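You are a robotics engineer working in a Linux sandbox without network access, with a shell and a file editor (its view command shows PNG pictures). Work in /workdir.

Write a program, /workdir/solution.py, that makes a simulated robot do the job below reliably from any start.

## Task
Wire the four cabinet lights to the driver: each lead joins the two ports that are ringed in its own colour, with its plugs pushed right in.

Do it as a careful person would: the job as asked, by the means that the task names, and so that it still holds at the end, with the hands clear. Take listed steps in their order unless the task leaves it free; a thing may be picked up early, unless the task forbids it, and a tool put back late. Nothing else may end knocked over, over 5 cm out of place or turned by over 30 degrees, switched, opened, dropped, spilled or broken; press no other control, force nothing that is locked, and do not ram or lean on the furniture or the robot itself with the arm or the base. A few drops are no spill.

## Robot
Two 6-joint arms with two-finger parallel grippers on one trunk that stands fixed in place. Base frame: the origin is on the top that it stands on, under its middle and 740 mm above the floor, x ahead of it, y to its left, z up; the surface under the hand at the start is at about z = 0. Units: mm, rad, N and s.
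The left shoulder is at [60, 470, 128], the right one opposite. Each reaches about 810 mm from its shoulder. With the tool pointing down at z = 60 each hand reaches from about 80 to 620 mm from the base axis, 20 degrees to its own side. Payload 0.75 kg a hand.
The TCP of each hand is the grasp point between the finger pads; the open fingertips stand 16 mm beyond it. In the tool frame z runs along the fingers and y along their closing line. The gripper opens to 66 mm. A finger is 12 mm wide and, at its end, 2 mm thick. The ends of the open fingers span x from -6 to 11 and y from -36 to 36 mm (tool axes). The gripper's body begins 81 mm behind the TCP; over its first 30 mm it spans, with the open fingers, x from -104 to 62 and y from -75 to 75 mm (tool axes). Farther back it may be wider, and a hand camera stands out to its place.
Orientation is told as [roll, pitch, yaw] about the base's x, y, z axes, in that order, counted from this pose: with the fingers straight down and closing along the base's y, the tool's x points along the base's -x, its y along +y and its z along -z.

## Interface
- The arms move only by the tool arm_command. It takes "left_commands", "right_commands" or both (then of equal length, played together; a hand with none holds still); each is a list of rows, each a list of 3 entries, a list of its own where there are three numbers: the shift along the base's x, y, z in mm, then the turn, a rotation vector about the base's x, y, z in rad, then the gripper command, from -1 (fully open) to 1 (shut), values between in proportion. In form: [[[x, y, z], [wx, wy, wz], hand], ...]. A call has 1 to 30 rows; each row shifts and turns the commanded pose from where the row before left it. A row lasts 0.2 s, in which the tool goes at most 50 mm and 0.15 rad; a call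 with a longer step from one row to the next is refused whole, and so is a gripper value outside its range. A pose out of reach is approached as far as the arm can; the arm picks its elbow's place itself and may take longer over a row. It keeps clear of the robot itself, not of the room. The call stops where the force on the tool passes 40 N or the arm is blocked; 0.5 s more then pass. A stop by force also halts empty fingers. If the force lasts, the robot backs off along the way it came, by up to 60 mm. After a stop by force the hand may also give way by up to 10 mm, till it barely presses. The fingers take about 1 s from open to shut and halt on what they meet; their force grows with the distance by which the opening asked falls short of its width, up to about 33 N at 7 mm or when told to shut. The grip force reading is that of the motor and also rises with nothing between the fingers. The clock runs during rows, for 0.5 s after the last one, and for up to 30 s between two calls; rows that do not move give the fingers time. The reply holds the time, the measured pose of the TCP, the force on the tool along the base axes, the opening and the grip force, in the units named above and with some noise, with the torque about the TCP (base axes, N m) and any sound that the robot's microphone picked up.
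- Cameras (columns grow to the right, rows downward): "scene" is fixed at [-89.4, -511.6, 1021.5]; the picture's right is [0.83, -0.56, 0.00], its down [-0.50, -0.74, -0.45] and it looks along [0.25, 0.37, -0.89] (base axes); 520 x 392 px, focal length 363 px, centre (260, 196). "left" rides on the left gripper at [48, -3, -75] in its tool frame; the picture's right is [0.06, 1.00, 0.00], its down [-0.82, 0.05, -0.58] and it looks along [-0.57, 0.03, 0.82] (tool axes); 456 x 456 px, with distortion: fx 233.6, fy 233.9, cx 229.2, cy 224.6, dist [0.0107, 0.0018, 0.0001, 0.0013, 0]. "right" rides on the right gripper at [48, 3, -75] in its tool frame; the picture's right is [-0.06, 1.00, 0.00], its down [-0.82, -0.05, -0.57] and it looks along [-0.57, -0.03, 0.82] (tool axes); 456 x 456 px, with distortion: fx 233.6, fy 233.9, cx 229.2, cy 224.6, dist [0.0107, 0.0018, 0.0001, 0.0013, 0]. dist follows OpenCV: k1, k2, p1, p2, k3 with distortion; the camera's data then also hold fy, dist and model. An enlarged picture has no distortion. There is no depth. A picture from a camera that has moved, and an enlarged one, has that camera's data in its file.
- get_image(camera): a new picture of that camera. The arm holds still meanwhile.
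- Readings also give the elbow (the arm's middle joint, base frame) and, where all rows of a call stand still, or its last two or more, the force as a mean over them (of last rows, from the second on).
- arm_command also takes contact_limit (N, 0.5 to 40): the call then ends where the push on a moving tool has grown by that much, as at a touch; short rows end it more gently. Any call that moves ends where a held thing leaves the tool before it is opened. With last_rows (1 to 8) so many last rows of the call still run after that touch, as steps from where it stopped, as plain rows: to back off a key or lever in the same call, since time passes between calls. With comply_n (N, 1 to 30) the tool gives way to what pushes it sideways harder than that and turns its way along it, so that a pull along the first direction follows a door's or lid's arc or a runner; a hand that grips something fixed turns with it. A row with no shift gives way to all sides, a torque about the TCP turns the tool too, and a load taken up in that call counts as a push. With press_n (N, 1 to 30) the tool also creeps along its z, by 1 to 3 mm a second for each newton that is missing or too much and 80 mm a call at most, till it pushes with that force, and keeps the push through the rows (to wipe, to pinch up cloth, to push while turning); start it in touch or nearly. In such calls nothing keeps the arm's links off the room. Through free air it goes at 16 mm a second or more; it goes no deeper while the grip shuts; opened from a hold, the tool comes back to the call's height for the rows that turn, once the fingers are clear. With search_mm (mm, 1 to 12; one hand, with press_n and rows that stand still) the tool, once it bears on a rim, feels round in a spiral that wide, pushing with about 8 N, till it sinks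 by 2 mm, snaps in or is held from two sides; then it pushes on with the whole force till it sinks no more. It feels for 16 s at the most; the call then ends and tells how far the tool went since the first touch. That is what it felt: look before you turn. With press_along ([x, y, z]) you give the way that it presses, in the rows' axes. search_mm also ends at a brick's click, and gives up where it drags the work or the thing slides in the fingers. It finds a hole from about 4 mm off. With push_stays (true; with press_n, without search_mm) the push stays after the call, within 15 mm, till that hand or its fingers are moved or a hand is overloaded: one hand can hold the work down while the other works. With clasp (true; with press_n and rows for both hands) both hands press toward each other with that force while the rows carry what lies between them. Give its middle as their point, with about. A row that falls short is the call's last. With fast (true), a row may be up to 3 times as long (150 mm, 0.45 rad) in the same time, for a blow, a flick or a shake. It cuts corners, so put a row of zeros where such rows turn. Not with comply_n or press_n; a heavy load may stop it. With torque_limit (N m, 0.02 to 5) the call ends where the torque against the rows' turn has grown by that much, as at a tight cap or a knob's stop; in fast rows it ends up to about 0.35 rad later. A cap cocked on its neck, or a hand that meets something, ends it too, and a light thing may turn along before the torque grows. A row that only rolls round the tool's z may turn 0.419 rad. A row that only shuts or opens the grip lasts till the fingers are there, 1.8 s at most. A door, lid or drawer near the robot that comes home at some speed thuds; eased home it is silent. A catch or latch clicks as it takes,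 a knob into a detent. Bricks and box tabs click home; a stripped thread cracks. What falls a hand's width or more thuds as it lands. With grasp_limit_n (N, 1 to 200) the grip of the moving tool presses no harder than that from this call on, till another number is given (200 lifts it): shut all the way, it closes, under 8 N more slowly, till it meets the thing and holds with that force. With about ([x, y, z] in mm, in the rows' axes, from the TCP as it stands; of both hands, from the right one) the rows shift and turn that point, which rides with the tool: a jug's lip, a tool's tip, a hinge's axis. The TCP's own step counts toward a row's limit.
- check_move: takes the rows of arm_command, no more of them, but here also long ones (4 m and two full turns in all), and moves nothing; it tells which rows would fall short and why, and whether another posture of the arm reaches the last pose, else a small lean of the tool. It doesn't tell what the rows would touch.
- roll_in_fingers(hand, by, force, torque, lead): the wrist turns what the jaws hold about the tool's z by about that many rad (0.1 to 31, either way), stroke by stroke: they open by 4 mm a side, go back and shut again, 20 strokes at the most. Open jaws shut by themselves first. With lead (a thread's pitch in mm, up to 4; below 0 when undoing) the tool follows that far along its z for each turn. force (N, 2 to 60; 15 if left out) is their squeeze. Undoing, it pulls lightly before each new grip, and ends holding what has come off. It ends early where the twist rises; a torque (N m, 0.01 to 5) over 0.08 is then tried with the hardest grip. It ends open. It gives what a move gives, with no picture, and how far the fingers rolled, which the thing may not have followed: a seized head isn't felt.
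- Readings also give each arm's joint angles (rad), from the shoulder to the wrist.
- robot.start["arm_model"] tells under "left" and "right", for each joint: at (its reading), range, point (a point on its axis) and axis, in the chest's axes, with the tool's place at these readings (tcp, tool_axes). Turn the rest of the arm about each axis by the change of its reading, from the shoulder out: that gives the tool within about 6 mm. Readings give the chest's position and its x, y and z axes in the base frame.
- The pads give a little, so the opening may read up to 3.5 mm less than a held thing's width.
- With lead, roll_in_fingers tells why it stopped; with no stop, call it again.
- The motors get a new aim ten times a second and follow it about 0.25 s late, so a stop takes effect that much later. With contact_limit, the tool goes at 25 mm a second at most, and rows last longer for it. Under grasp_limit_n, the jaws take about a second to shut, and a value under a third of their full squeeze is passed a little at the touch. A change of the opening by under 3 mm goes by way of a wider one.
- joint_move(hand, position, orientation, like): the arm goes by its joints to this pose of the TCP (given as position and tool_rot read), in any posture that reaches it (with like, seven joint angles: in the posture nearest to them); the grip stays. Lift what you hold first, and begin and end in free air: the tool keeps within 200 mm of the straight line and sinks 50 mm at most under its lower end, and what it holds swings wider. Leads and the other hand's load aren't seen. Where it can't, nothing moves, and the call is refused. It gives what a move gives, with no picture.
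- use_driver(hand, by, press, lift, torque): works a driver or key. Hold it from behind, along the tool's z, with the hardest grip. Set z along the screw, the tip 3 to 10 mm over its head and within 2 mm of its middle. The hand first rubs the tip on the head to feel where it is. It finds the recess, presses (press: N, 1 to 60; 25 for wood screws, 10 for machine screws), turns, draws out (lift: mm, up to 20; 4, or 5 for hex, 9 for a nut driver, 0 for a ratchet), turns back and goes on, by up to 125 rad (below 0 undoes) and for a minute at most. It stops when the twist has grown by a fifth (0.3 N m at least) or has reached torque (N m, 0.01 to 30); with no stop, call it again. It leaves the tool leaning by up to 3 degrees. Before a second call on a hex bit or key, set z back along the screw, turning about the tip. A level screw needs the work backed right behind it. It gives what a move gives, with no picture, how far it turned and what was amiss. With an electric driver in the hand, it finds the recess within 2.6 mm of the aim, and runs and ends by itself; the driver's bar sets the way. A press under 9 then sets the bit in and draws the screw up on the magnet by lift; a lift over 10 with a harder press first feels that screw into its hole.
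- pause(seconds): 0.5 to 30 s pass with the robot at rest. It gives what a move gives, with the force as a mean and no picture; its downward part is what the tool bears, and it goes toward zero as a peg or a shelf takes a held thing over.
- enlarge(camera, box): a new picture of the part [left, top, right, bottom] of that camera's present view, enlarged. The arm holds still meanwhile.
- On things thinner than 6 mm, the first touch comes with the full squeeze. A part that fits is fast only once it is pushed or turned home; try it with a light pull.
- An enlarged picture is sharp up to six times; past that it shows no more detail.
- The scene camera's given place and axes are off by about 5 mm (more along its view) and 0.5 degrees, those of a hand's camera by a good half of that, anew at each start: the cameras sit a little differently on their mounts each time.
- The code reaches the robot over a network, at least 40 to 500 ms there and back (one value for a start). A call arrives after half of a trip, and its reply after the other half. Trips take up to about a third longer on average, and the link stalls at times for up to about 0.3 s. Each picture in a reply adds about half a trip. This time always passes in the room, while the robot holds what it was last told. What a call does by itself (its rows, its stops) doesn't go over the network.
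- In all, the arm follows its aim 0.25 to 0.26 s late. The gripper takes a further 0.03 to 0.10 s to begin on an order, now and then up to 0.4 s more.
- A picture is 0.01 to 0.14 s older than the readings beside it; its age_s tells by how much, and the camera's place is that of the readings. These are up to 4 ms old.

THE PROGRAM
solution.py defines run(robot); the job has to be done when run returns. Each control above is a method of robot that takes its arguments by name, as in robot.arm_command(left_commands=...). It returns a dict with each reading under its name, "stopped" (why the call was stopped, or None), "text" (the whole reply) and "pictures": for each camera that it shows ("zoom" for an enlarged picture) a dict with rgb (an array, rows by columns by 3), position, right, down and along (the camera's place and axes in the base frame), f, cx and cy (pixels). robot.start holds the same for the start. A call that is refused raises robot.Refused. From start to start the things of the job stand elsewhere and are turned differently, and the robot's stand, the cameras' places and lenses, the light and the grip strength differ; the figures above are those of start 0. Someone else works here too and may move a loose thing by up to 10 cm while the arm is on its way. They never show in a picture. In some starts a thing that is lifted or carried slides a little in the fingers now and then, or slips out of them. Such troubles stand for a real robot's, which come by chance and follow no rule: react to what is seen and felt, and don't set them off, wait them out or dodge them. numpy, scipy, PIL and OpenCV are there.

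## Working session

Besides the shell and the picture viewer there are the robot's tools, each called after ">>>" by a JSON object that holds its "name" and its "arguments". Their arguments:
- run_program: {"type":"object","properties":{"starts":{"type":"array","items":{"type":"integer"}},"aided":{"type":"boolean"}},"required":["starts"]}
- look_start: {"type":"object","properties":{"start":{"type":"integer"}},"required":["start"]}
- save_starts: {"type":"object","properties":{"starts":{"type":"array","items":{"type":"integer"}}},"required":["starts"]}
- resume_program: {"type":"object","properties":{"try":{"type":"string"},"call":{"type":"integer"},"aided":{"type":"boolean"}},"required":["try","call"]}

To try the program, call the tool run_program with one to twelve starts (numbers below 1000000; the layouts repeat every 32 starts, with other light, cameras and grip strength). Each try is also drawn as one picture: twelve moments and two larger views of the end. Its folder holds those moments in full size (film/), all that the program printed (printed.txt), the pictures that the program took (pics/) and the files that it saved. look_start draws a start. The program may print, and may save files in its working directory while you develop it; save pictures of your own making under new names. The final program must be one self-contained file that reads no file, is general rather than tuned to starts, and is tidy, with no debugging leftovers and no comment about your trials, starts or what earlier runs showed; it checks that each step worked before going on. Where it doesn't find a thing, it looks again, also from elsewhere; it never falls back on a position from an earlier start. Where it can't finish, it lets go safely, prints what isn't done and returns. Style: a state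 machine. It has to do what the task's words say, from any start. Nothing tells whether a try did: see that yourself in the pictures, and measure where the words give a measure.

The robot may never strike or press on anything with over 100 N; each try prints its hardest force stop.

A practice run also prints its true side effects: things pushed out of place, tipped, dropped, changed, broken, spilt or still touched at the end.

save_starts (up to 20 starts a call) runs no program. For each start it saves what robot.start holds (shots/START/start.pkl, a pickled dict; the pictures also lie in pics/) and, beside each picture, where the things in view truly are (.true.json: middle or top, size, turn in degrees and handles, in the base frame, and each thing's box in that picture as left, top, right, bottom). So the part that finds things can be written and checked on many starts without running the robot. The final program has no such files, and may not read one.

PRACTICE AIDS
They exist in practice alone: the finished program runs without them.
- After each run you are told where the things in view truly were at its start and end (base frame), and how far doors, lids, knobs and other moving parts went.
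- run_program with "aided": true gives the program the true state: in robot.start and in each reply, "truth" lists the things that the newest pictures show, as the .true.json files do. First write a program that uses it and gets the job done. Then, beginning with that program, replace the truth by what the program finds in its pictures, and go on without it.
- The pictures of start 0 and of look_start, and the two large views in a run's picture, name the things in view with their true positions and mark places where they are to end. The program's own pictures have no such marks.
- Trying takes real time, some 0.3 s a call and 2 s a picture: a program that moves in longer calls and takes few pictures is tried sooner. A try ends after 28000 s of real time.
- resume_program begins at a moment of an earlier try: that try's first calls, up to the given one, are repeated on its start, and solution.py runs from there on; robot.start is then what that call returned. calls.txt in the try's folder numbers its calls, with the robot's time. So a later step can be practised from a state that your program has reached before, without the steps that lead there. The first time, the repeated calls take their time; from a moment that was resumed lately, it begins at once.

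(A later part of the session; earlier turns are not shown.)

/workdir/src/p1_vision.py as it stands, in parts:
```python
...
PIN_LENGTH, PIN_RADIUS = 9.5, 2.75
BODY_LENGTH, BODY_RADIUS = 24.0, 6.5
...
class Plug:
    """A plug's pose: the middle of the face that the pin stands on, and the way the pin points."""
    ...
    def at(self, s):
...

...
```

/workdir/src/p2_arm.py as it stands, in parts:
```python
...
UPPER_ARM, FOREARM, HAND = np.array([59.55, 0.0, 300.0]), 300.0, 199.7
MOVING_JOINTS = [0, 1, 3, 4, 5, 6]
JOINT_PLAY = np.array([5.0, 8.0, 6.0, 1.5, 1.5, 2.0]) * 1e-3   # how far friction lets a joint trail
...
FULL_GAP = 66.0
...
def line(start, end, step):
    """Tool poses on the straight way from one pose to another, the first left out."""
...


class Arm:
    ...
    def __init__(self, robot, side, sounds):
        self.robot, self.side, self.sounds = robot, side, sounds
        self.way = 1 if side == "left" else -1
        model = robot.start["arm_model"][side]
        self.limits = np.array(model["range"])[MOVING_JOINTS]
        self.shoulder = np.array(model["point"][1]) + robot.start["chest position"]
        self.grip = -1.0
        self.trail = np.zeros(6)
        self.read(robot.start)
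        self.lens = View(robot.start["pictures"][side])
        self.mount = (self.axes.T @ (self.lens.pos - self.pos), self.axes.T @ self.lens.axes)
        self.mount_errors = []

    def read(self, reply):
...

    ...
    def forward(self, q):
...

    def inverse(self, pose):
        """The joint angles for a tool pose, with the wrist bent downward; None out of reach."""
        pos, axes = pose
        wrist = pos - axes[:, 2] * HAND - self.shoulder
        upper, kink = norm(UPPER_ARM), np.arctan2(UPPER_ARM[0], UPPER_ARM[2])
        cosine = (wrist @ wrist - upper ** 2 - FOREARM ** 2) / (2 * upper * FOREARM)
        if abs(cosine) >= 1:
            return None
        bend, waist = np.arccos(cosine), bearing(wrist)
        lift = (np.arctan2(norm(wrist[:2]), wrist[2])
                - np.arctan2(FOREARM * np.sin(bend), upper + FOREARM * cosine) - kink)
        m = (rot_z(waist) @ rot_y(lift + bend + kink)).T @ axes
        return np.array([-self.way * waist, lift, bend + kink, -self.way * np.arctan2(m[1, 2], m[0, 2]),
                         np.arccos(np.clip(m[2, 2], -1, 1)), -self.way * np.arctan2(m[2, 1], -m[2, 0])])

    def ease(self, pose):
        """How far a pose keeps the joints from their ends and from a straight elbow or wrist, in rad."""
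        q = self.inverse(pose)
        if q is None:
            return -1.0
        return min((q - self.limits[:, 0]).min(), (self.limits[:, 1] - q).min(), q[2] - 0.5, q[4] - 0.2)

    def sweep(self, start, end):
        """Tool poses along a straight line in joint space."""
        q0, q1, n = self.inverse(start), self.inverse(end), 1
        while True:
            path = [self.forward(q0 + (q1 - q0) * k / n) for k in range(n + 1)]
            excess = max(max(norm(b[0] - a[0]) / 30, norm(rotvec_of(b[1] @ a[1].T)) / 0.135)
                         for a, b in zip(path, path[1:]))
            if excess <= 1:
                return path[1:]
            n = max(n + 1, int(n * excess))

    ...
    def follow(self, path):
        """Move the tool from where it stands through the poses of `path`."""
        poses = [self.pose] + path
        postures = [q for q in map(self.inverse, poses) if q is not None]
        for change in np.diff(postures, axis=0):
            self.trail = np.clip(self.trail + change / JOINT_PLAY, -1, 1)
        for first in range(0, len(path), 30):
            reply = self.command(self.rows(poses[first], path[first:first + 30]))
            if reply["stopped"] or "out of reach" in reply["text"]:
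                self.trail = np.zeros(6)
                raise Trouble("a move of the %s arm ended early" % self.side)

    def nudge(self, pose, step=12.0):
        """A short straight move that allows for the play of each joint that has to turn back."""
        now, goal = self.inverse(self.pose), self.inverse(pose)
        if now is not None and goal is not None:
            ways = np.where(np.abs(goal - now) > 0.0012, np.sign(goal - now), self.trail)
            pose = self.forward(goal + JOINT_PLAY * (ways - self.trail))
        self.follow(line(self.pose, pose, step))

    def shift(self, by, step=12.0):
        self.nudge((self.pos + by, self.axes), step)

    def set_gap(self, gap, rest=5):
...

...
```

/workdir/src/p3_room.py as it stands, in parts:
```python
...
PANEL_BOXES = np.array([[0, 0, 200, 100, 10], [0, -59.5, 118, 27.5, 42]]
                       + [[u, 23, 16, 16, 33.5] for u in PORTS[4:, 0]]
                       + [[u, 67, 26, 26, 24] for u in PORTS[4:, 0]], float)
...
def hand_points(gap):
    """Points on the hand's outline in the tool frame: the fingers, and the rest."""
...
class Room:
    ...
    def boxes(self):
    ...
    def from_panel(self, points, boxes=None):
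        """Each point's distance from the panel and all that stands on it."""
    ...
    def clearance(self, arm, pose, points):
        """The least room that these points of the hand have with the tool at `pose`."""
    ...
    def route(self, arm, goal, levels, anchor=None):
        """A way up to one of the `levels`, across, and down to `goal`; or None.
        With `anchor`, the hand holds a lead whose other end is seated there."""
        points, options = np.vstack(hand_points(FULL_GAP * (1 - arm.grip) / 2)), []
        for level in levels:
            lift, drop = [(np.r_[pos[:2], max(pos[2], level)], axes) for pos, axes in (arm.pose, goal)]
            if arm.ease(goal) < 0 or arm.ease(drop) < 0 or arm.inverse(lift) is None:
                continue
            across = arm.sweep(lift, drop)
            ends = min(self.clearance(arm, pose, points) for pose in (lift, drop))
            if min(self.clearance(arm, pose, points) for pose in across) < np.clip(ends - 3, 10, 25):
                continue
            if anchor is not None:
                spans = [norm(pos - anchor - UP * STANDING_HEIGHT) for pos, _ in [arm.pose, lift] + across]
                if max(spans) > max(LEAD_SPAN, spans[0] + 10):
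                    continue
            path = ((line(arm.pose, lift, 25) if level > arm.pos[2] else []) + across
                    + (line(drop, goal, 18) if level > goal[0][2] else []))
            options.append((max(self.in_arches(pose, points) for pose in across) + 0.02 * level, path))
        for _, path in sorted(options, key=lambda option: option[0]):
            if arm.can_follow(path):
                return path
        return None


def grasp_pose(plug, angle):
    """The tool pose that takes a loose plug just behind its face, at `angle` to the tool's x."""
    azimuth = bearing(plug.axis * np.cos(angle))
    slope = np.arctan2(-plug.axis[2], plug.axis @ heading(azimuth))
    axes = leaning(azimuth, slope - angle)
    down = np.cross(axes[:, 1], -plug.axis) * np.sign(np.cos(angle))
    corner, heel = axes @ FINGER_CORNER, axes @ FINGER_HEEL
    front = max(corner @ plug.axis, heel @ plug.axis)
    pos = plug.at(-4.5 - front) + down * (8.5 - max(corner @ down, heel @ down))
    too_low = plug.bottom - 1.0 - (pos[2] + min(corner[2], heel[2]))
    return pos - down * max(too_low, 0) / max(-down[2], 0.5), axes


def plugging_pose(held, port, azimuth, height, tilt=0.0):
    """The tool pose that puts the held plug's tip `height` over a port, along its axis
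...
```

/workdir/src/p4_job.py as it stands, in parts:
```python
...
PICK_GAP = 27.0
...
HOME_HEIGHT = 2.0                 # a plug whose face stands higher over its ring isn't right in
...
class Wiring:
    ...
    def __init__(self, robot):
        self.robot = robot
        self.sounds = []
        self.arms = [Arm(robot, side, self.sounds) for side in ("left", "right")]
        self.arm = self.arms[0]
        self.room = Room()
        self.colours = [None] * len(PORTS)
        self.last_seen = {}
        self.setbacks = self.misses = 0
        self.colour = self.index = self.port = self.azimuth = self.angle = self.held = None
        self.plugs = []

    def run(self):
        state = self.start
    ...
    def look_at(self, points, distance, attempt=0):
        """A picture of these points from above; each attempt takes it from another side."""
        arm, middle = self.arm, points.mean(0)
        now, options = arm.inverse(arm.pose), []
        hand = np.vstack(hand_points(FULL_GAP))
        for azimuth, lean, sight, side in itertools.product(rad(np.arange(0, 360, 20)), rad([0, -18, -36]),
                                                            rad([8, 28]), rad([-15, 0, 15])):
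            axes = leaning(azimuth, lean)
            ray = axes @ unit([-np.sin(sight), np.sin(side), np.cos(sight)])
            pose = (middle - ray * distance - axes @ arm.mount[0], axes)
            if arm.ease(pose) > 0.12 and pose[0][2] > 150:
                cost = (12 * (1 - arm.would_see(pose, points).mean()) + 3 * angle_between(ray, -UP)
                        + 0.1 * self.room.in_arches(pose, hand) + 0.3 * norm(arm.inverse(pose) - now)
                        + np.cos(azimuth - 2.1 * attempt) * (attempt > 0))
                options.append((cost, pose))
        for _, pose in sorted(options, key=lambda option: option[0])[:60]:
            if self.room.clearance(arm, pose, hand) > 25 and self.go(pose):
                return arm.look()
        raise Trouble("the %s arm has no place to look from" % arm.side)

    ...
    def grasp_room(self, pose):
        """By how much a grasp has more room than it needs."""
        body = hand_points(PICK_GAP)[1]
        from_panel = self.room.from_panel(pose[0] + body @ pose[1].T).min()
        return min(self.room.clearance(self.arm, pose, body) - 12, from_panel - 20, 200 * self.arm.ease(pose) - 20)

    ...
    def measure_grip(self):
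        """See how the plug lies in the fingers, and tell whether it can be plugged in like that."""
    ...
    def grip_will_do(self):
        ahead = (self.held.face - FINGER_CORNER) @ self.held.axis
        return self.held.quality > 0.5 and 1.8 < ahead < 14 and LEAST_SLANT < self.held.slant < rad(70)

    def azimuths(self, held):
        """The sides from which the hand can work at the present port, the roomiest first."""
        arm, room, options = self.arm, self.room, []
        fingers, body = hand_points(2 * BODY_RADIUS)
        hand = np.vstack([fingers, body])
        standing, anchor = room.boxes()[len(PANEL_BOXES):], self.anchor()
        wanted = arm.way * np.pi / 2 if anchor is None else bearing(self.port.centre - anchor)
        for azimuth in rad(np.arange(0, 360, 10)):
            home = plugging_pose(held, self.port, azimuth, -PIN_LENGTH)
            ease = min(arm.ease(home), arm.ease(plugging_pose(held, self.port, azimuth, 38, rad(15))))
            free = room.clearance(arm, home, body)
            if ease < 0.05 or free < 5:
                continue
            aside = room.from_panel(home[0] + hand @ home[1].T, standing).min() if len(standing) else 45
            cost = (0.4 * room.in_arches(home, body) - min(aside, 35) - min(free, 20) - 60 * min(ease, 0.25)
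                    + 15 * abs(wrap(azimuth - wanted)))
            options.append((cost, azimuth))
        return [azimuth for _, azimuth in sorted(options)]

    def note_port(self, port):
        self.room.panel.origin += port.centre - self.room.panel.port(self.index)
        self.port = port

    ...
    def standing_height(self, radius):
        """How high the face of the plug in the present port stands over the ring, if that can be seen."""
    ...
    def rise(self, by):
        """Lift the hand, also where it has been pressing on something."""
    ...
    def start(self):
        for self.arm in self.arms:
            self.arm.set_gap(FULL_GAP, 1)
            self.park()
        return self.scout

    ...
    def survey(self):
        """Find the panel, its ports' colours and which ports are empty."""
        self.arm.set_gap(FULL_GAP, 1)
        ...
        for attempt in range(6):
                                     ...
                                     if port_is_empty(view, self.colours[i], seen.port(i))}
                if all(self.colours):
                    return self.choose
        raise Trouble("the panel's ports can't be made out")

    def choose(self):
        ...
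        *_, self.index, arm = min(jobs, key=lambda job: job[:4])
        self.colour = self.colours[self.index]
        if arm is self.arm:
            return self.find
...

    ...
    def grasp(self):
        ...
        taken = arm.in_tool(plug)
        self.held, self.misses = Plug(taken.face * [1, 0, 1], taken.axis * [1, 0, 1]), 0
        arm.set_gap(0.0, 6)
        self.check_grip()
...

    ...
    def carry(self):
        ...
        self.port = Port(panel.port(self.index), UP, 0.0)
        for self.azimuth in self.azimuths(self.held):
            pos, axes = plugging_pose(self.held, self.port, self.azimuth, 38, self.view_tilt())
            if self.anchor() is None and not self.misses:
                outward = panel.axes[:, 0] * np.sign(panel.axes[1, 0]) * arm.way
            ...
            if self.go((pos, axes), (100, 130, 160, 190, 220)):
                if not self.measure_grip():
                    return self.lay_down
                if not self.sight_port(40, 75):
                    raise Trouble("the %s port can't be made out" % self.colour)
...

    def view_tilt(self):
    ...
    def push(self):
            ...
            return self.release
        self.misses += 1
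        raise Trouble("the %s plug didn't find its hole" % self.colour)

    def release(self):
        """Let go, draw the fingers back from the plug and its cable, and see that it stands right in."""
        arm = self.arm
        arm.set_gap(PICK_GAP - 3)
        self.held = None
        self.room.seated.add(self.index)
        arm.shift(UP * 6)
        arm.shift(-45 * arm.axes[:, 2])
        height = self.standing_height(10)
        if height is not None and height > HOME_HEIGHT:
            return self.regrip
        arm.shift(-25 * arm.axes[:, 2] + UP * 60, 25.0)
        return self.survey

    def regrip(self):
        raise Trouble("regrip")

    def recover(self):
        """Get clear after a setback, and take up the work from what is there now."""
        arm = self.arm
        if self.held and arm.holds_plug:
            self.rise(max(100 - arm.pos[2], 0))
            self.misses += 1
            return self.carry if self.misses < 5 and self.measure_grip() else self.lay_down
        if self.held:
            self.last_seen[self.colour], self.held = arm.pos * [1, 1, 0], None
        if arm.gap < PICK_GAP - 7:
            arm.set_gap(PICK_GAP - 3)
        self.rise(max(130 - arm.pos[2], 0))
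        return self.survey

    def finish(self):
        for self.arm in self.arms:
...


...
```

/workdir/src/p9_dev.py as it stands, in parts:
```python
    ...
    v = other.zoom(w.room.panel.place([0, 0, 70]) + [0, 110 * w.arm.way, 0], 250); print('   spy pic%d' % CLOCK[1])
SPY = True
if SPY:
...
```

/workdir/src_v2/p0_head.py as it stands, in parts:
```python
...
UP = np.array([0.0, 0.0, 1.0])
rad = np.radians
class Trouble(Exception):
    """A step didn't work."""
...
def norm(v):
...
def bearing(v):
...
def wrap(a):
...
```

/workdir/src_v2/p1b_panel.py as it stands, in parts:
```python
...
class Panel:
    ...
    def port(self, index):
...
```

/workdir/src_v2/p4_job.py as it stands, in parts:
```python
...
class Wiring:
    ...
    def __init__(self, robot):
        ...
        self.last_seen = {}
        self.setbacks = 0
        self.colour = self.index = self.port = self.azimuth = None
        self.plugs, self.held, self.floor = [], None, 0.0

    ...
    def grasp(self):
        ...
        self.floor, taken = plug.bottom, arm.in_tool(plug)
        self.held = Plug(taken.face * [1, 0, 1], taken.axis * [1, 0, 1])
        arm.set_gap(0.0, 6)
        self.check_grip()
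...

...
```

View /workdir/view/a.png

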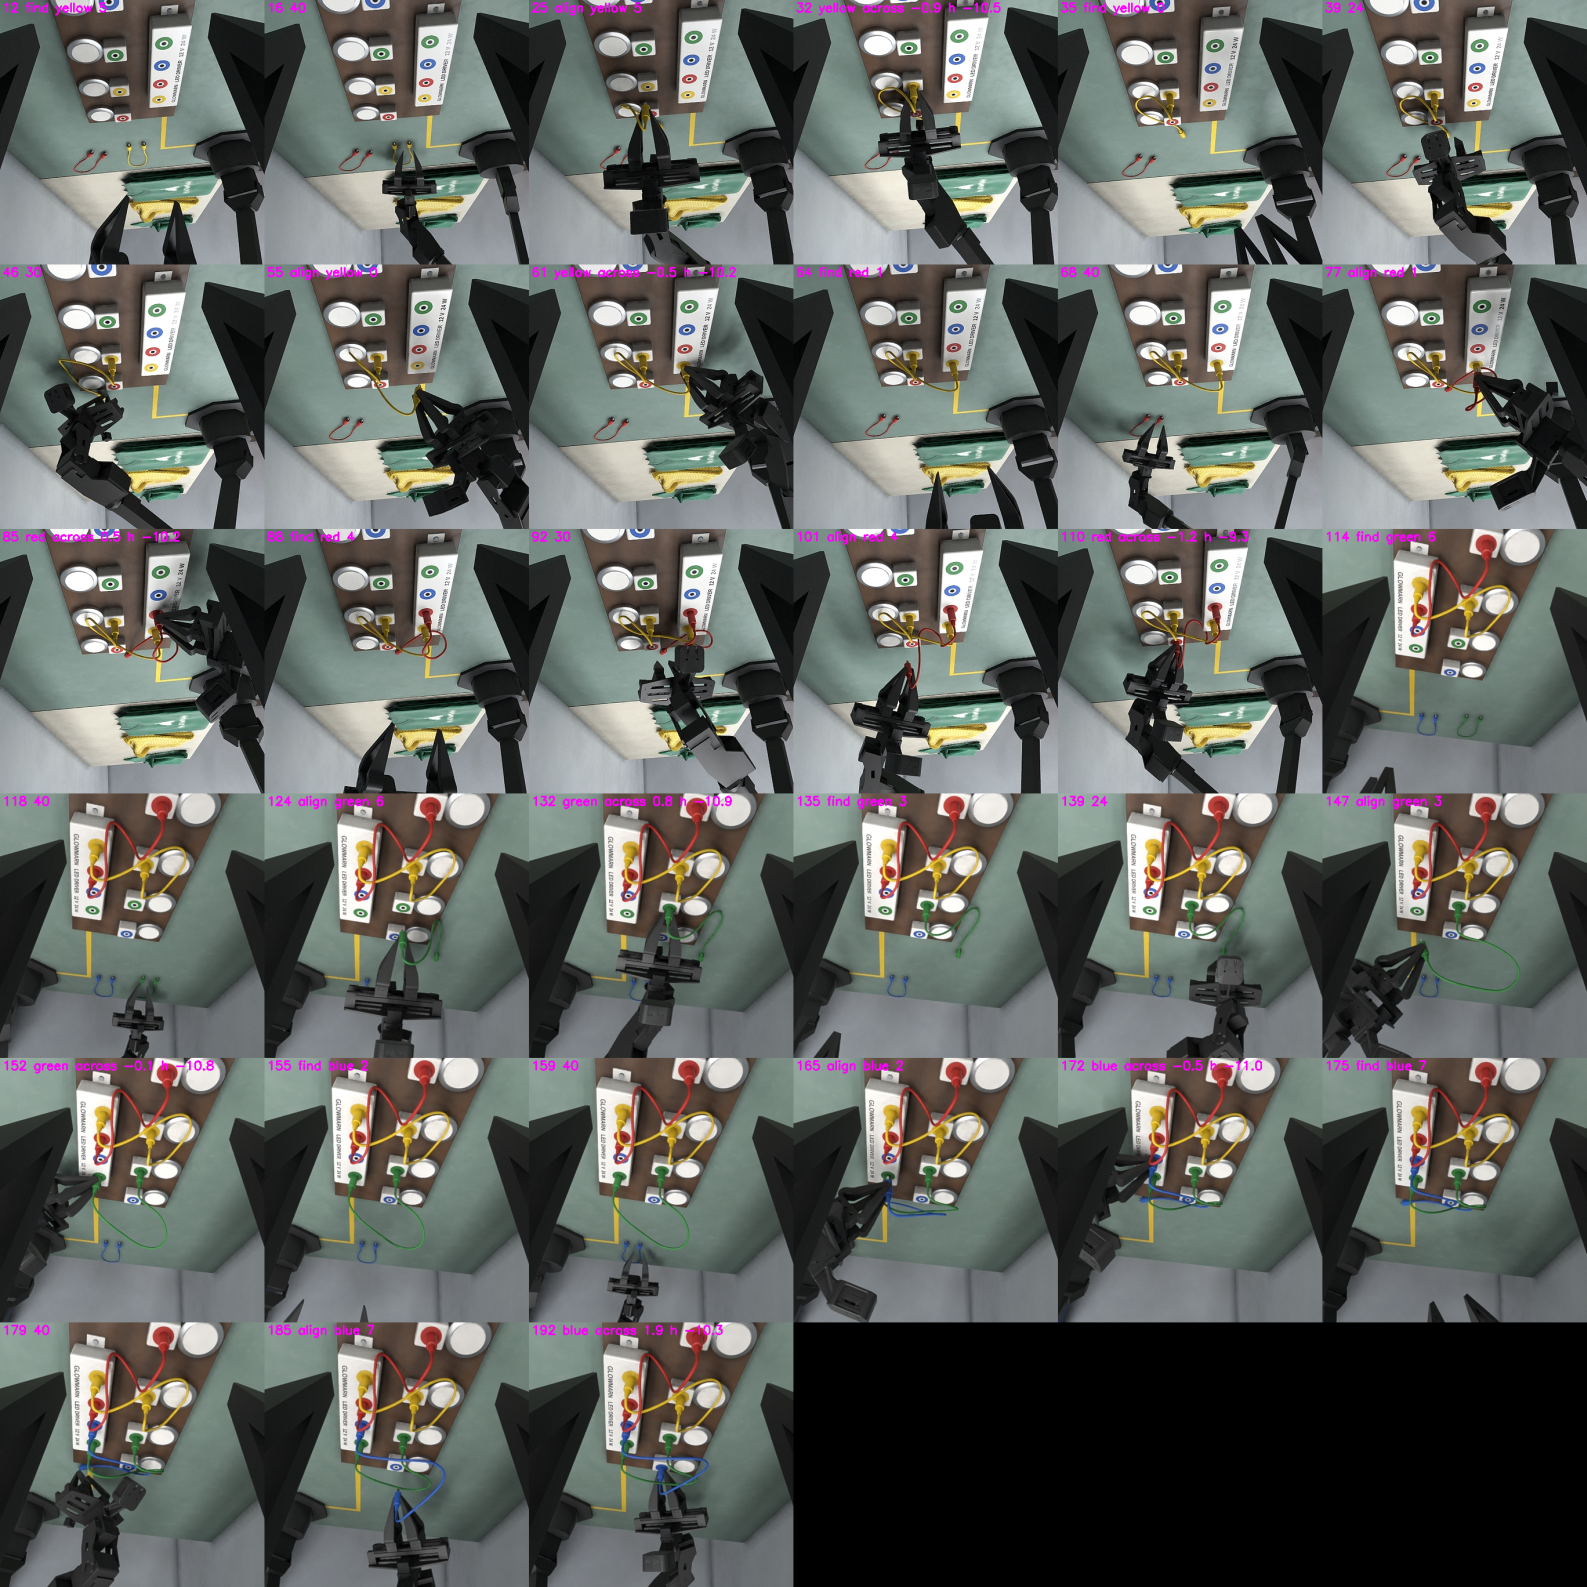

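```bash
cd /workdir; python3 - <<'EOF'
def sub(p,a,b,n=1):
    s=open(p).read(); assert a in s,(p,a); open(p,'w').write(s.replace(a,b) if n==0 else s.replace(a,b,n))
def between(p,a,b,new):
    s=open(p).read(); i=s.index(a); j=s.index(b,i); open(p,'w').write(s[:i]+new+s[j:])
P='src/p2_arm.py'
sub(P,'''        self.limits = np.array(model["range"])[MOVING_JOINTS]
''','''        self.limits = np.array(model["range"])[MOVING_JOINTS]
        self.limits[[2, 4], 0] = 0.4, 0.15     # the elbow and the wrist always stay bent
''')
sub(P,'''with the wrist bent downward; None out of reach."""''','''with the wrist bent downward."""''')
sub(P,'''        cosine = (wrist @ wrist - upper ** 2 - FOREARM ** 2) / (2 * upper * FOREARM)
        if abs(cosine) >= 1:
            return None
''','''        cosine = np.clip((wrist @ wrist - upper ** 2 - FOREARM ** 2) / (2 * upper * FOREARM), -1, 1)
''')
between(P,"    def ease(self","    def sweep",'''    def ease(self, pose):
        """How far a pose keeps the joints from their limits, in rad."""
        q = self.inverse(pose)
        return min((q - self.limits[:, 0]).min(), (self.limits[:, 1] - q).min())

    def eased(self, pose):
        """The pose itself, or the nearest one that keeps the joints within their limits."""
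        return self.forward(np.clip(self.inverse(pose), self.limits[:, 0] + 0.03, self.limits[:, 1] - 0.06))

    def straight(self, start, end, step):
        """Tool poses along a straight line, as far as the joints allow it."""
        stations = [start] + [self.eased(pose) for pose in line(start, end, step)]
        return [pose for a, b in zip(stations, stations[1:]) for pose in self.sweep(a, b)]

''')
sub(P,'''        postures = [q for q in map(self.inverse, poses) if q is not None]
        for change in np.diff(postures, axis=0):''','''        for change in np.diff([self.inverse(pose) for pose in poses], axis=0):''')
between(P,"        now, goal = self.inverse(self.pose), self.inverse(pose)","    def shift",'''        now, goal = self.inverse(self.pose), self.inverse(pose)
        ways = np.where(np.abs(goal - now) > 0.0012, np.sign(goal - now), self.trail)
        self.follow(self.straight(self.pose, self.forward(goal + JOINT_PLAY * (ways - self.trail)), step))

''')
R='src/p3_room.py'
sub(R,'''            lift, drop = [(np.r_[pos[:2], max(pos[2], level)], axes) for pos, axes in (arm.pose, goal)]
            if arm.ease(goal) < 0 or arm.ease(drop) < 0 or arm.inverse(lift) is None:
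                continue
''','''            lift, drop = [arm.eased((np.r_[pos[:2], max(pos[2], level)], axes)) for pos, axes in (arm.pose, goal)]
''')
sub(R,'''        points, options = np.vstack(hand_points(FULL_GAP * (1 - arm.grip) / 2)), []
''','''        if arm.ease(goal) < 0.05:
            return None
        points, options = np.vstack(hand_points(FULL_GAP * (1 - arm.grip) / 2)), []
''')
sub(R,'''            path = ((line(arm.pose, lift, 25) if level > arm.pos[2] else []) + across
                    + (line(drop, goal, 18) if level > goal[0][2] else []))
''','''            path = arm.straight(arm.pose, lift, 25) + across + arm.straight(drop, goal, 18)
''')
sub(R,"plug.at(-4.5 - front)","plug.at(-5.5 - front)")
J='src/p4_job.py'
sub(J,"200 * self.arm.ease(pose) - 20)","200 * self.arm.ease(pose) - 25)")
sub(J,"arm.ease(pose) > 0.12 and","arm.ease(pose) > 0.2 and")
sub(J,"1.8 < ahead","1.5 < ahead")
between(J,"    def azimuths","    def note_port",'''    def azimuths(self):
        """The sides from which the hand can work at the present port, the best first: with room
        for it, outside the lead's own arch, and unlike those that have failed."""
        arm, room, anchor, options = self.arm, self.room, self.anchor(), []
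        fingers, body = hand_points(2 * BODY_RADIUS)
        standing = room.boxes()[len(PANEL_BOXES):]
        wanted = arm.way * np.pi / 2 if anchor is None else bearing(self.port.centre - anchor)
        for azimuth in arm.way * rad(np.arange(0, 220, 10)):
            pos, axes = home = plugging_pose(self.held, self.port, azimuth, -PIN_LENGTH)
            over = plugging_pose(self.held, self.port, azimuth, 38, self.view_tilt())
            ease = min(arm.ease(pose) for pose in (home, over, (pos - 45 * axes[:, 2], axes)))
            free = room.clearance(arm, home, body)
            if ease < 0.1 or free < 5:
                continue
            aside = room.from_panel(pos + np.vstack([fingers, body]) @ axes.T, standing).min() if len(standing) else 35
            cost = (15 * abs(wrap(azimuth - wanted)) - min(aside, 25) - min(free, 20) - 50 * min(ease, 0.3)
                    + sum(30 * max(1 - abs(wrap(azimuth - failed)) / rad(35), 0) for failed in self.failed_azimuths))
            options.append((cost, azimuth))
        return [azimuth for _, azimuth in sorted(options)]

''')
sub(J,"self.azimuths(self.held)","self.azimuths()")
sub(J,'''        self.setbacks = self.misses = 0
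''','''        self.setbacks = 0
''')
sub(J,'''        self.plugs = []

''','''        self.plugs, self.failed_azimuths = [], []

''')
sub(J,'''        self.held, self.misses = Plug(taken.face * [1, 0, 1], taken.axis * [1, 0, 1]), 0
''','''        self.held = Plug(taken.face * [1, 0, 1], taken.axis * [1, 0, 1])
''')
sub(J,"if self.anchor() is None and not self.misses:","if self.anchor() is None and norm((pos - arm.pos)[:2]) > 170:")
sub(J,'''                if not self.measure_grip():
                    return self.lay_down
''','''                self.failed_azimuths.append(self.azimuth)
                if not self.measure_grip():
                    return self.lay_down
''')
sub(J,'''        self.misses += 1
        raise Trouble("the %s plug didn't find''','''        raise Trouble("the %s plug didn't find''')
sub(J,'''        self.arm.set_gap(FULL_GAP, 1)
        panel = self.room.panel or''','''        if not self.held:
            self.arm.set_gap(FULL_GAP, 1)
        panel = self.room.panel or''')
sub(J,'''                if all(self.colours):
                    return self.choose
''','''                if all(self.colours):
                    return self.carry if self.held else self.choose
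''')
sub(J,'''        self.colour = self.colours[self.index]
''','''        self.colour, self.failed_azimuths = self.colours[self.index], []
''')
between(J,"    def release","    def finish",'''    def release(self):
        """Let go, draw the fingers back from the plug and its cable, and see that it stands right in."""
        arm = self.arm
        arm.set_gap(PICK_GAP - 3)
        self.room.seated.add(self.index)
        arm.shift(UP * 6)
        arm.shift(-45 * arm.axes[:, 2])
        height = self.standing_height(10)
        if height is not None and height > HOME_HEIGHT:
            return self.regrip
        self.held = None
        arm.shift(-25 * arm.axes[:, 2] + UP * 60, 25.0)
        return self.survey

    def regrip(self):
        raise Trouble("regrip")

    def recover(self):
        """Get clear after a setback, and take up the work from what is there now."""
        arm = self.arm
        if self.held and arm.holds_plug:
            self.rise(max(100 - arm.pos[2], 0))
            return self.survey if len(self.failed_azimuths) % 4 < 3 and self.measure_grip() else self.lay_down
        if self.held:
            self.last_seen[self.colour], self.held = arm.pos * [1, 1, 0], None
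        if arm.gap < PICK_GAP - 7:
            arm.set_gap(PICK_GAP - 3)
        self.rise(max(130 - arm.pos[2], 0))
        return self.survey

''')
s=open('src/p9_dev.py').read().replace("SPY = True","SPY = False")
s+='''
_run = run
def run(robot):
    import io, contextlib
    _run(robot)
    print('\\n' * 0 + ' ' * 1500 + 'END')
'''
open('src/p9_dev.py','w').write(s)
EOF
cat > dev/sum.sh <<'EOF'
#!/bin/bash
# sum.sh runprefix : one block a start with the notable events
cd /workdir; for R in runs/$1*; do
echo "## $R: $(grep -c SEATED $R/printed.txt) seated, $(grep -c '== lay_down' $R/printed.txt) lay, $(grep -c "heard: pop" $R/printed.txt) pop, $(grep -c "heard: thud" $R/printed.txt) thud; $(grep -E 'All four|Not plugged' $R/printed.txt)"
awk '/^== /{last=$0} /^Setback|^Not at rest|Traceback|Error/{print "   " NR ": " last " | " $0}' $R/printed.txt | cut -c1-150 | head -${N:-7}; done
EOF
chmod +x dev/sum.sh; dev/build.sh
```

```text
1459 solution.py
```

>>> {"name": "run_program", "arguments": {"starts": [0,1,2,3,4,5]}}

```text
start 0: the program ran to its end; ended at 875 s after 606 calls; force stops 1, the hardest at 40 N; side effects: none; picture: runs/019_start0/film.png
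truly, at the start (base frame, mm): red light lead middle [321.0, 550.0, 3.0]; red barrel plug middle [315.0, 446.0, 7.0], turned -53.0 degrees; red barrel plug middle [356.0, 454.0, 7.0], turned -165.0 degrees; yellow light lead middle [242.0, 593.0, 3.0]; yellow barrel plug middle [217.0, 475.0, 6.0], turned -10.0 degrees; yellow barrel plug middle [278.0, 514.0, 6.0], turned 179.0 degrees; green light lead middle [437.0, -457.0, 3.0]; green barrel plug middle [416.0, -356.0, 7.0], turned -170.0 degrees; green barrel plug middle [458.0, -356.0, 7.0], turned -27.0 degrees; blue light lead middle [285.0, -461.0, 3.0]; blue barrel plug middle [239.0, -369.0, 7.0], turned -29.0 degrees; blue barrel plug middle [279.0, -358.0, 7.0], turned 3.0 degrees; cabinet light panel middle [251.0, 49.0, 21.0], turned -108.0 degrees
truly, at the end (base frame, mm): red light lead middle [294.0, 95.0, 93.0]; red barrel plug middle [316.0, 185.0, 47.0], turned 158.0 degrees; red barrel plug middle [208.0, 89.0, 55.0], turned -18.0 degrees; yellow light lead middle [304.0, 118.0, 61.0]; yellow barrel plug middle [224.0, 136.0, 55.0], turned -68.0 degrees; yellow barrel plug middle [285.0, 90.0, 48.0], turned -87.0 degrees; green light lead middle [259.0, -44.0, 57.0]; green barrel plug middle [177.0, -6.0, 55.0], turned -61.0 degrees; green barrel plug middle [254.0, -6.0, 48.0], turned -94.0 degrees; blue light lead middle [181.0, -39.0, 75.0]; blue barrel plug middle [223.0, -99.0, 47.0], turned -170.0 degrees; blue barrel plug middle [192.0, 41.0, 55.0], turned 150.0 degrees; cabinet light panel middle [251.0, 48.0, 21.0], turned -108.0 degrees
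 port [ 228.4 -104.7   42.5] q0.69 off along -0.6 across 0.8 h -1.6 az 30 held [12.3 -0.4 22.1] ang 25.9 ahead 6.5 q0.61
== insert t841 pic195 left blue 7
    port [ 228.3 -104.4   42.4] q0.72 off along -1.1 across 0.5 h -1.4 az 30 held [12.3 -0.4 22.1] ang 25.9 ahead 6.5 q0.61
    port [ 228.4 -104.7   42.3] q0.69 off along -1.1 across 0.5 h -3.2 az 30 held [12.3 -0.4 22.1] ang 25.9 ahead 6.5 q0.61
== push t847 pic197 left blue 7
      l t853 n6 [239.9 -94.4  61.7] F [ 2.8 -3.8 -0.6] gap 11.3 q5 1.52 ['the left tool went since the first touch: [-0.1, -0.2, -6.0]', 'heard: snap', 'stopped in row 6 (left hand): it sank and bears again, or is held from two sides; the commanded pose is now th']
    SEATED blue off along -0.9 across 2.1 h -9.7
== release t853 pic197 left blue 7
    height_in_port None
== survey t860 pic198 left blue 7
   panel (array([239. ,  37.9,   2.4]), -111, 'yrbgrygb')
== choose t866 pic199 left blue 7
== finish t866 pic199 left blue 7
All four lights are wired.
                                                                                                                                                                                                                                                                                                                                                                                                                                                                                                                                                                                                                                                                                                                                                                                                                                                                                                                                                                                                                                                                                                                                                                                                                                                                                                                                                                                                                                                            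                                                                                                END

start 1: the program ran to its end; ended at 197 s after 128 calls; force stops 0; side effects: none; picture: runs/019_start1/film.png
truly, at the start (base frame, mm): red light lead middle [480.0, 423.0, 3.0]; red barrel plug middle [448.0, 325.0, 7.0], turned -130.0 degrees; red barrel plug middle [490.0, 321.0, 7.0], turned -175.0 degrees; yellow light lead middle [268.0, 543.0, 3.0]; yellow barrel plug middle [241.0, 443.0, 7.0], turned -14.0 degrees; yellow barrel plug middle [283.0, 440.0, 7.0], turned -170.0 degrees; green light lead middle [383.0, -464.0, 3.0]; green barrel plug middle [363.0, -363.0, 7.0], turned -4.0 degrees; blue light lead middle [291.0, -441.0, 3.0]; cabinet light panel middle [256.0, 0.0, 21.0], turned -81.0 degrees
truly, at the end (base frame, mm): red light lead middle [480.0, 423.0, 3.0]; red barrel plug middle [448.0, 325.0, 7.0], turned -130.0 degrees; red barrel plug middle [490.0, 321.0, 7.0], turned -175.0 degrees; yellow light lead middle [272.0, 77.0, 62.0]; yellow barrel plug middle [190.0, 66.0, 55.0], turned -29.0 degrees; yellow barrel plug middle [266.0, 51.0, 47.0], turned -83.0 degrees; green light lead middle [383.0, -464.0, 3.0]; green barrel plug middle [325.0, -380.0, 7.0], turned -147.0 degrees; green barrel plug middle [363.0, -363.0, 7.0], turned -4.0 degrees; blue light lead middle [291.0, -441.0, 3.0]; blue barrel plug middle [262.0, -342.0, 7.0], turned 15.0 degrees; cabinet light panel middle [256.0, 0.0, 21.0], turned -81.0 degrees
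9.1
== release t168 pic40 left yellow 0
    height_in_port -0.1
== survey t175 pic41 left yellow 0
Setback: the left arm has no place to look from
== recover t177 pic41 left yellow 0
== survey t177 pic41 left yellow 0
Setback: the left arm has no place to look from
== recover t180 pic41 left yellow 0
== survey t180 pic41 left yellow 0
Setback: the left arm has no place to look from
== recover t183 pic41 left yellow 0
== survey t183 pic41 left yellow 0
Setback: the left arm has no place to look from
== recover t186 pic41 left yellow 0
== survey t186 pic41 left yellow 0
Setback: the left arm has no place to look from
== recover t188 pic41 left yellow 0
== survey t188 pic41 left yellow 0
Setback: the left arm has no place to look from
== recover t191 pic41 left yellow 0
== survey t191 pic41 left yellow 0
Setback: the left arm has no place to look from
== finish t194 pic41 left yellow 0
Not at rest: the left arm has no way to its rest
Not plugged in: red, blue, green, red, green, blue
                                                                                                                                                                                                                                                                                                                                                                                                                                                                                                                                                                                                                                                                                                                                                                                                                                                                                                                                                                                                                                                                                                                                                                                                                                                                                                                                                                                                                                                            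                                                                                                END

start 2: the program ran to its end; ended at 442 s after 331 calls; force stops 0; side effects: wi red lead a is still touched; picture: runs/019_start2/film.png
truly, at the start (base frame, mm): red light lead middle [443.0, 388.0, 3.0]; red barrel plug middle [490.0, 296.0, 7.0], turned -84.0 degrees; red barrel plug middle [523.0, 323.0, 7.0], turned -129.0 degrees; yellow light lead middle [337.0, 556.0, 3.0]; yellow barrel plug middle [328.0, 453.0, 7.0], turned 176.0 degrees; green light lead middle [468.0, -541.0, 3.0]; green barrel plug middle [447.0, -441.0, 7.0], turned -170.0 degrees; green barrel plug middle [489.0, -441.0, 7.0], turned -27.0 degrees; blue light lead middle [370.0, -556.0, 3.0]; blue barrel plug middle [334.0, -460.0, 7.0], turned -33.0 degrees; blue barrel plug middle [375.0, -453.0, 7.0], turned -6.0 degrees; cabinet light panel middle [340.0, -5.0, 21.0], turned -78.0 degrees
truly, at the end (base frame, mm): red light lead middle [384.0, 2.0, 52.0]; red barrel plug middle [428.0, 117.0, 6.0], turned -172.0 degrees; red barrel plug middle [282.0, 8.0, 55.0], turned 15.0 degrees; yellow light lead middle [356.0, 66.0, 62.0]; yellow barrel plug middle [272.0, 57.0, 55.0], turned -40.0 degrees; yellow barrel plug middle [349.0, 48.0, 46.0], turned -116.0 degrees; green light lead middle [468.0, -541.0, 3.0]; green barrel plug middle [447.0, -441.0, 7.0], turned -170.0 degrees; green barrel plug middle [489.0, -441.0, 7.0], turned -27.0 degrees; blue light lead middle [370.0, -556.0, 3.0]; blue barrel plug middle [334.0, -460.0, 7.0], turned -33.0 degrees; blue barrel plug middle [375.0, -453.0, 7.0], turned -6.0 degrees; cabinet light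 panel middle [341.0, -5.0, 21.0], turned -78.0 degrees
9.3  42.5]
   again Plug([422.3 123.8   7. ] brg 98 dip 0 q0.85) tool [425.5 107.8  29.5]
   again Plug([422.  123.7   5.7] brg 98 dip 3 q1.00) tool [423.9 108.9  28.8]
Setback: the red plug isn't between the fingers
== recover t409 pic108 left red 4
== survey t415 pic108 left red 4
   panel (array([336.7, -19.9,   7. ]), -79, 'yrbgrygb')
== choose t422 pic109 left red 4
== find t422 pic109 left red 4
   mount [array([-2.2,  1.4, -2.6])] 10
   spot red [Plug([426.4 118.9   0.2] brg 98 dip 3 q1.00)]
== approach t425 pic111 left red 4
   again Plug([422.6 121.3   4.2] brg 98 dip 4 q1.00) tool [425.9 110.8  88.4]
    angle 0
== grasp t436 pic112 left red 4
   again Plug([422.6 123.8   6.2] brg 98 dip 5 q1.00) tool [424.4 110.   35.2]
   again Plug([422.9 123.9   6.8] brg 98 dip 2 q0.96) tool [425.1 109.6  29.9]
Setback: the red plug isn't between the fingers
== finish t441 pic114 left red 4
Not at rest: the left arm has no way to its rest
Not plugged in: blue, green, red, green, blue
                                                                                                                                                                                                                                                                                                                                                                                                                                                                                                                                                                                                                                                                                                                                                                                                                                                                                                                                                                                                                                                                                                                                                                                                                                                                                                                                                                                                    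                                                                                                                                                        END

start 3: the program ran to its end; ended at 546 s after 414 calls; force stops 0; side effects: wi green lead a is still touched; picture: runs/019_start3/film.png
truly, at the start (base frame, mm): red light lead middle [432.0, 545.0, 3.0]; red barrel plug middle [383.0, 454.0, 7.0], turned -140.0 degrees; red barrel plug middle [423.0, 442.0, 7.0], turned 175.0 degrees; yellow light lead middle [283.0, 536.0, 3.0]; yellow barrel plug middle [232.0, 446.0, 7.0], turned -28.0 degrees; yellow barrel plug middle [272.0, 433.0, 7.0], turned 175.0 degrees; green light lead middle [276.0, -445.0, 4.0]; green barrel plug middle [323.0, -354.0, 7.0], turned 153.0 degrees; green barrel plug middle [356.0, -379.0, 6.0], turned 139.0 degrees; blue light lead middle [283.0, -451.0, 4.0]; blue barrel plug middle [282.0, -353.0, 7.0], turned 46.0 degrees; cabinet light panel middle [280.0, 15.0, 21.0], turned -94.0 degrees
truly, at the end (base frame, mm): red light lead middle [254.0, 112.0, 76.0]; red barrel plug middle [228.0, 44.0, 54.0], turned -24.0 degrees; red barrel plug middle [311.0, 164.0, 47.0], turned 42.0 degrees; yellow light lead middle [274.0, 62.0, 59.0]; yellow barrel plug middle [304.0, 64.0, 47.0], turned -127.0 degrees; yellow barrel plug middle [233.0, 95.0, 55.0], turned 110.0 degrees; green light lead middle [290.0, -79.0, 172.0]; green barrel plug middle [253.0, -10.0, 252.0], turned 151.0 degrees; green barrel plug middle [296.0, -36.0, 47.0], turned -87.0 degrees; blue light lead middle [373.0, -214.0, 4.0]; blue barrel plug middle [283.0, -268.0, 7.0], turned 127.0 degrees; blue barrel plug middle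 [290.0, -243.0, 7.0], turned 176.0 degrees; cabinet light panel middle [280.0, 15.0, 21.0], turned -94.0 degrees
ne
   panel None
   panel None
   panel None
Setback: the panel's ports can't be made out
== recover t473 pic127 right green 3
   grip held [13.9 -0.3 16.6] ang 23.8 ahead 5.6 q0.81 True
== survey t473 pic128 right green 3
   panel None
   panel None
   panel None
   panel None
   panel None
   panel None
Setback: the panel's ports can't be made out
== recover t496 pic134 right green 3
   grip held [13.7 -0.3 17.1] ang 23.6 ahead 5.6 q0.81 True
== survey t496 pic135 right green 3
   panel None
   panel None
   panel None
   panel None
   panel None
   panel None
Setback: the panel's ports can't be made out
== recover t520 pic141 right green 3
   grip held [13.6 -0.3 17.1] ang 23.6 ahead 5.6 q0.77 True
== survey t520 pic142 right green 3
   panel None
   panel None
   panel None
   panel None
   panel None
   panel None
Setback: the panel's ports can't be made out
== finish t544 pic148 right green 3
Not at rest: the right arm has no way to its rest
Not plugged in: blue, green, blue
                                                                                                                                                                                                                                                                                                                                                                                                                                                                                                                                                                                                                                                                                                                                                                                                                                                                                                                                                                                                                                                                                                                                                                                                                                                                                                                                          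                                                                                                                                                                                                                  END

start 4: the program ran to its end; ended at 865 s after 597 calls; force stops 0; side effects: none; picture: runs/019_start4/film.png
truly, at the start (base frame, mm): red light lead middle [321.0, 570.0, 3.0]; red barrel plug middle [301.0, 469.0, 7.0], turned -123.0 degrees; red barrel plug middle [343.0, 470.0, 7.0], turned -167.0 degrees; yellow light lead middle [248.0, 570.0, 3.0]; yellow barrel plug middle [218.0, 471.0, 7.0], turned -16.0 degrees; yellow barrel plug middle [259.0, 467.0, 7.0], turned -172.0 degrees; green light lead middle [306.0, -472.0, 3.0]; green barrel plug middle [333.0, -373.0, 7.0], turned 162.0 degrees; green barrel plug middle [370.0, -392.0, 7.0], turned -47.0 degrees; blue light lead middle [251.0, -504.0, 4.0]; cabinet light panel middle [283.0, -5.0, 21.0], turned -103.0 degrees
truly, at the end (base frame, mm): red light lead middle [272.0, 94.0, 69.0]; green light lead middle [306.0, -472.0, 3.0]; green barrel plug middle [333.0, -373.0, 7.0], turned 162.0 degrees; green barrel plug middle [370.0, -392.0, 7.0], turned -47.0 degrees; blue light lead middle [251.0, -504.0, 4.0]; blue barrel plug middle [223.0, -404.0, 6.0], turned -176.0 degrees; blue barrel plug middle [265.0, -402.0, 6.0], turned -176.0 degrees
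  spot yellow []
   mount [array([3.1, 0.8, 1.1])] 39
   spot yellow []
   mount [array([3.2, 0.6, 0.6])] 40
   spot yellow []
   mount [array([3. , 0.7, 0.8])] 41
   spot yellow []
Setback: no loose yellow plug is to be seen
== recover t771 pic274 left yellow 0
== survey t771 pic274 left yellow 0
   panel (array([267.8,  -1.1,   4. ]), -101, 'yrbgrygb')
== choose t781 pic275 left yellow 0
== find t781 pic275 left yellow 0
   mount [array([3.1, 0.4, 1.1])] 42
   spot yellow []
   mount [array([3.1, 0.4, 1.1])] 42
   spot yellow []
   mount [array([3.1, 0.6, 0.7])] 43
   spot yellow []
   mount [array([3.1, 0.6, 0.7])] 44
   spot yellow []
   mount [array([3.2, 0.6, 0.9])] 45
   spot yellow []
   mount [array([3.1, 0.9, 1. ])] 46
   spot yellow []
   mount [array([3.2, 0.6, 0.6])] 47
   spot yellow []
   mount [array([3.2, 0.7, 0.5])] 48
   spot yellow []
Setback: no loose yellow plug is to be seen
== finish t853 pic310 left yellow 0
Not plugged in: yellow, blue, green, green, blue
                                                                                                                                                                                                                                                                                                                                                                                                                                                                                                                                                                                                                                                                                                                                                                                                                                                                                                                                                                                                                                                                                                                                                                                                                                                                                                                                                                                                                                                            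                                                                                                END

start 5: the program ran to its end; ended at 646 s after 569 calls; force stops 0; side effects: none; picture: runs/019_start5/film.png
truly, at the start (base frame, mm): red light lead middle [306.0, 544.0, 4.0]; red barrel plug middle [336.0, 446.0, 7.0], turned 18.0 degrees; red barrel plug middle [372.0, 466.0, 6.0], turned 26.0 degrees; yellow light lead middle [308.0, 553.0, 5.0]; yellow barrel plug middle [247.0, 468.0, 6.0], turned 152.0 degrees; yellow barrel plug middle [279.0, 457.0, 7.0], turned 140.0 degrees; green light lead middle [356.0, -485.0, 3.0]; green barrel plug middle [328.0, -386.0, 7.0], turned -166.0 degrees; green barrel plug middle [370.0, -383.0, 7.0], turned -23.0 degrees; blue light lead middle [276.0, -512.0, 3.0]; blue barrel plug middle [247.0, -413.0, 7.0], turned -24.0 degrees; blue barrel plug middle [289.0, -410.0, 7.0], turned -19.0 degrees; cabinet light panel middle [262.0, 16.0, 21.0], turned -94.0 degrees
truly, at the end (base frame, mm): red light lead middle [276.0, 110.0, 68.0]; red barrel plug middle [210.0, 45.0, 55.0], turned -40.0 degrees; red barrel plug middle [292.0, 165.0, 47.0], turned 28.0 degrees; yellow light lead middle [294.0, 94.0, 50.0]; yellow barrel plug middle [214.0, 95.0, 55.0], turned -32.0 degrees; green light lead middle [285.0, -51.0, 62.0]; green barrel plug middle [202.0, -55.0, 55.0], turned -118.0 degrees; green barrel plug middle [277.0, -35.0, 46.0], turned -72.0 degrees; blue light lead middle [276.0, -512.0, 3.0]; blue barrel plug middle [247.0, -413.0, 7.0], turned -24.0 degrees; blue barrel plug middle [289.0, -410.0, 7.0], turned -19.0 degrees
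73 pic212 left yellow 0
   mount [array([ 0.4,  2.1, -0.1])] 24
   spot yellow [Plug([352.1 106.4   2.4] brg 78 dip -1 q0.75)]
== approach t576 pic217 left yellow 0
Setback: no grip on the yellow plug is within reach
== recover t576 pic217 left yellow 0
== survey t576 pic217 left yellow 0
   panel (array([249.7,  18.8,   1.3]), -95, 'yrbgrygb')
== choose t582 pic218 left yellow 0
== find t582 pic218 left yellow 0
   mount [array([ 0.4,  2.1, -0.5])] 25
   spot yellow []
   mount [array([ 0.4,  2.1, -0.5])] 25
   spot yellow []
   mount [array([ 0.4,  2.1, -0.5])] 26
   spot yellow []
   mount [array([ 0.5,  2.2, -0.6])] 27
   spot yellow []
   mount [array([ 0.4,  1.9, -0. ])] 28
   spot yellow []
   mount [array([ 0.4,  1.9, -0. ])] 28
   spot yellow []
   mount [array([ 0.4,  2.2, -0.4])] 29
   spot yellow []
   mount [array([ 0.5,  2.3, -0.5])] 30
   spot yellow []
Setback: no loose yellow plug is to be seen
== finish t638 pic254 left yellow 0
Not plugged in: yellow, blue, blue
                                                                                                                                                                                                                                                                                                                                                                                                                                                                                                                                                                                                                                                                                                                                                                                                                                                                                                                                                                                                                                                                                                                                                                                                                                                                                                                                                                                                                                                            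                                                                                                END
```

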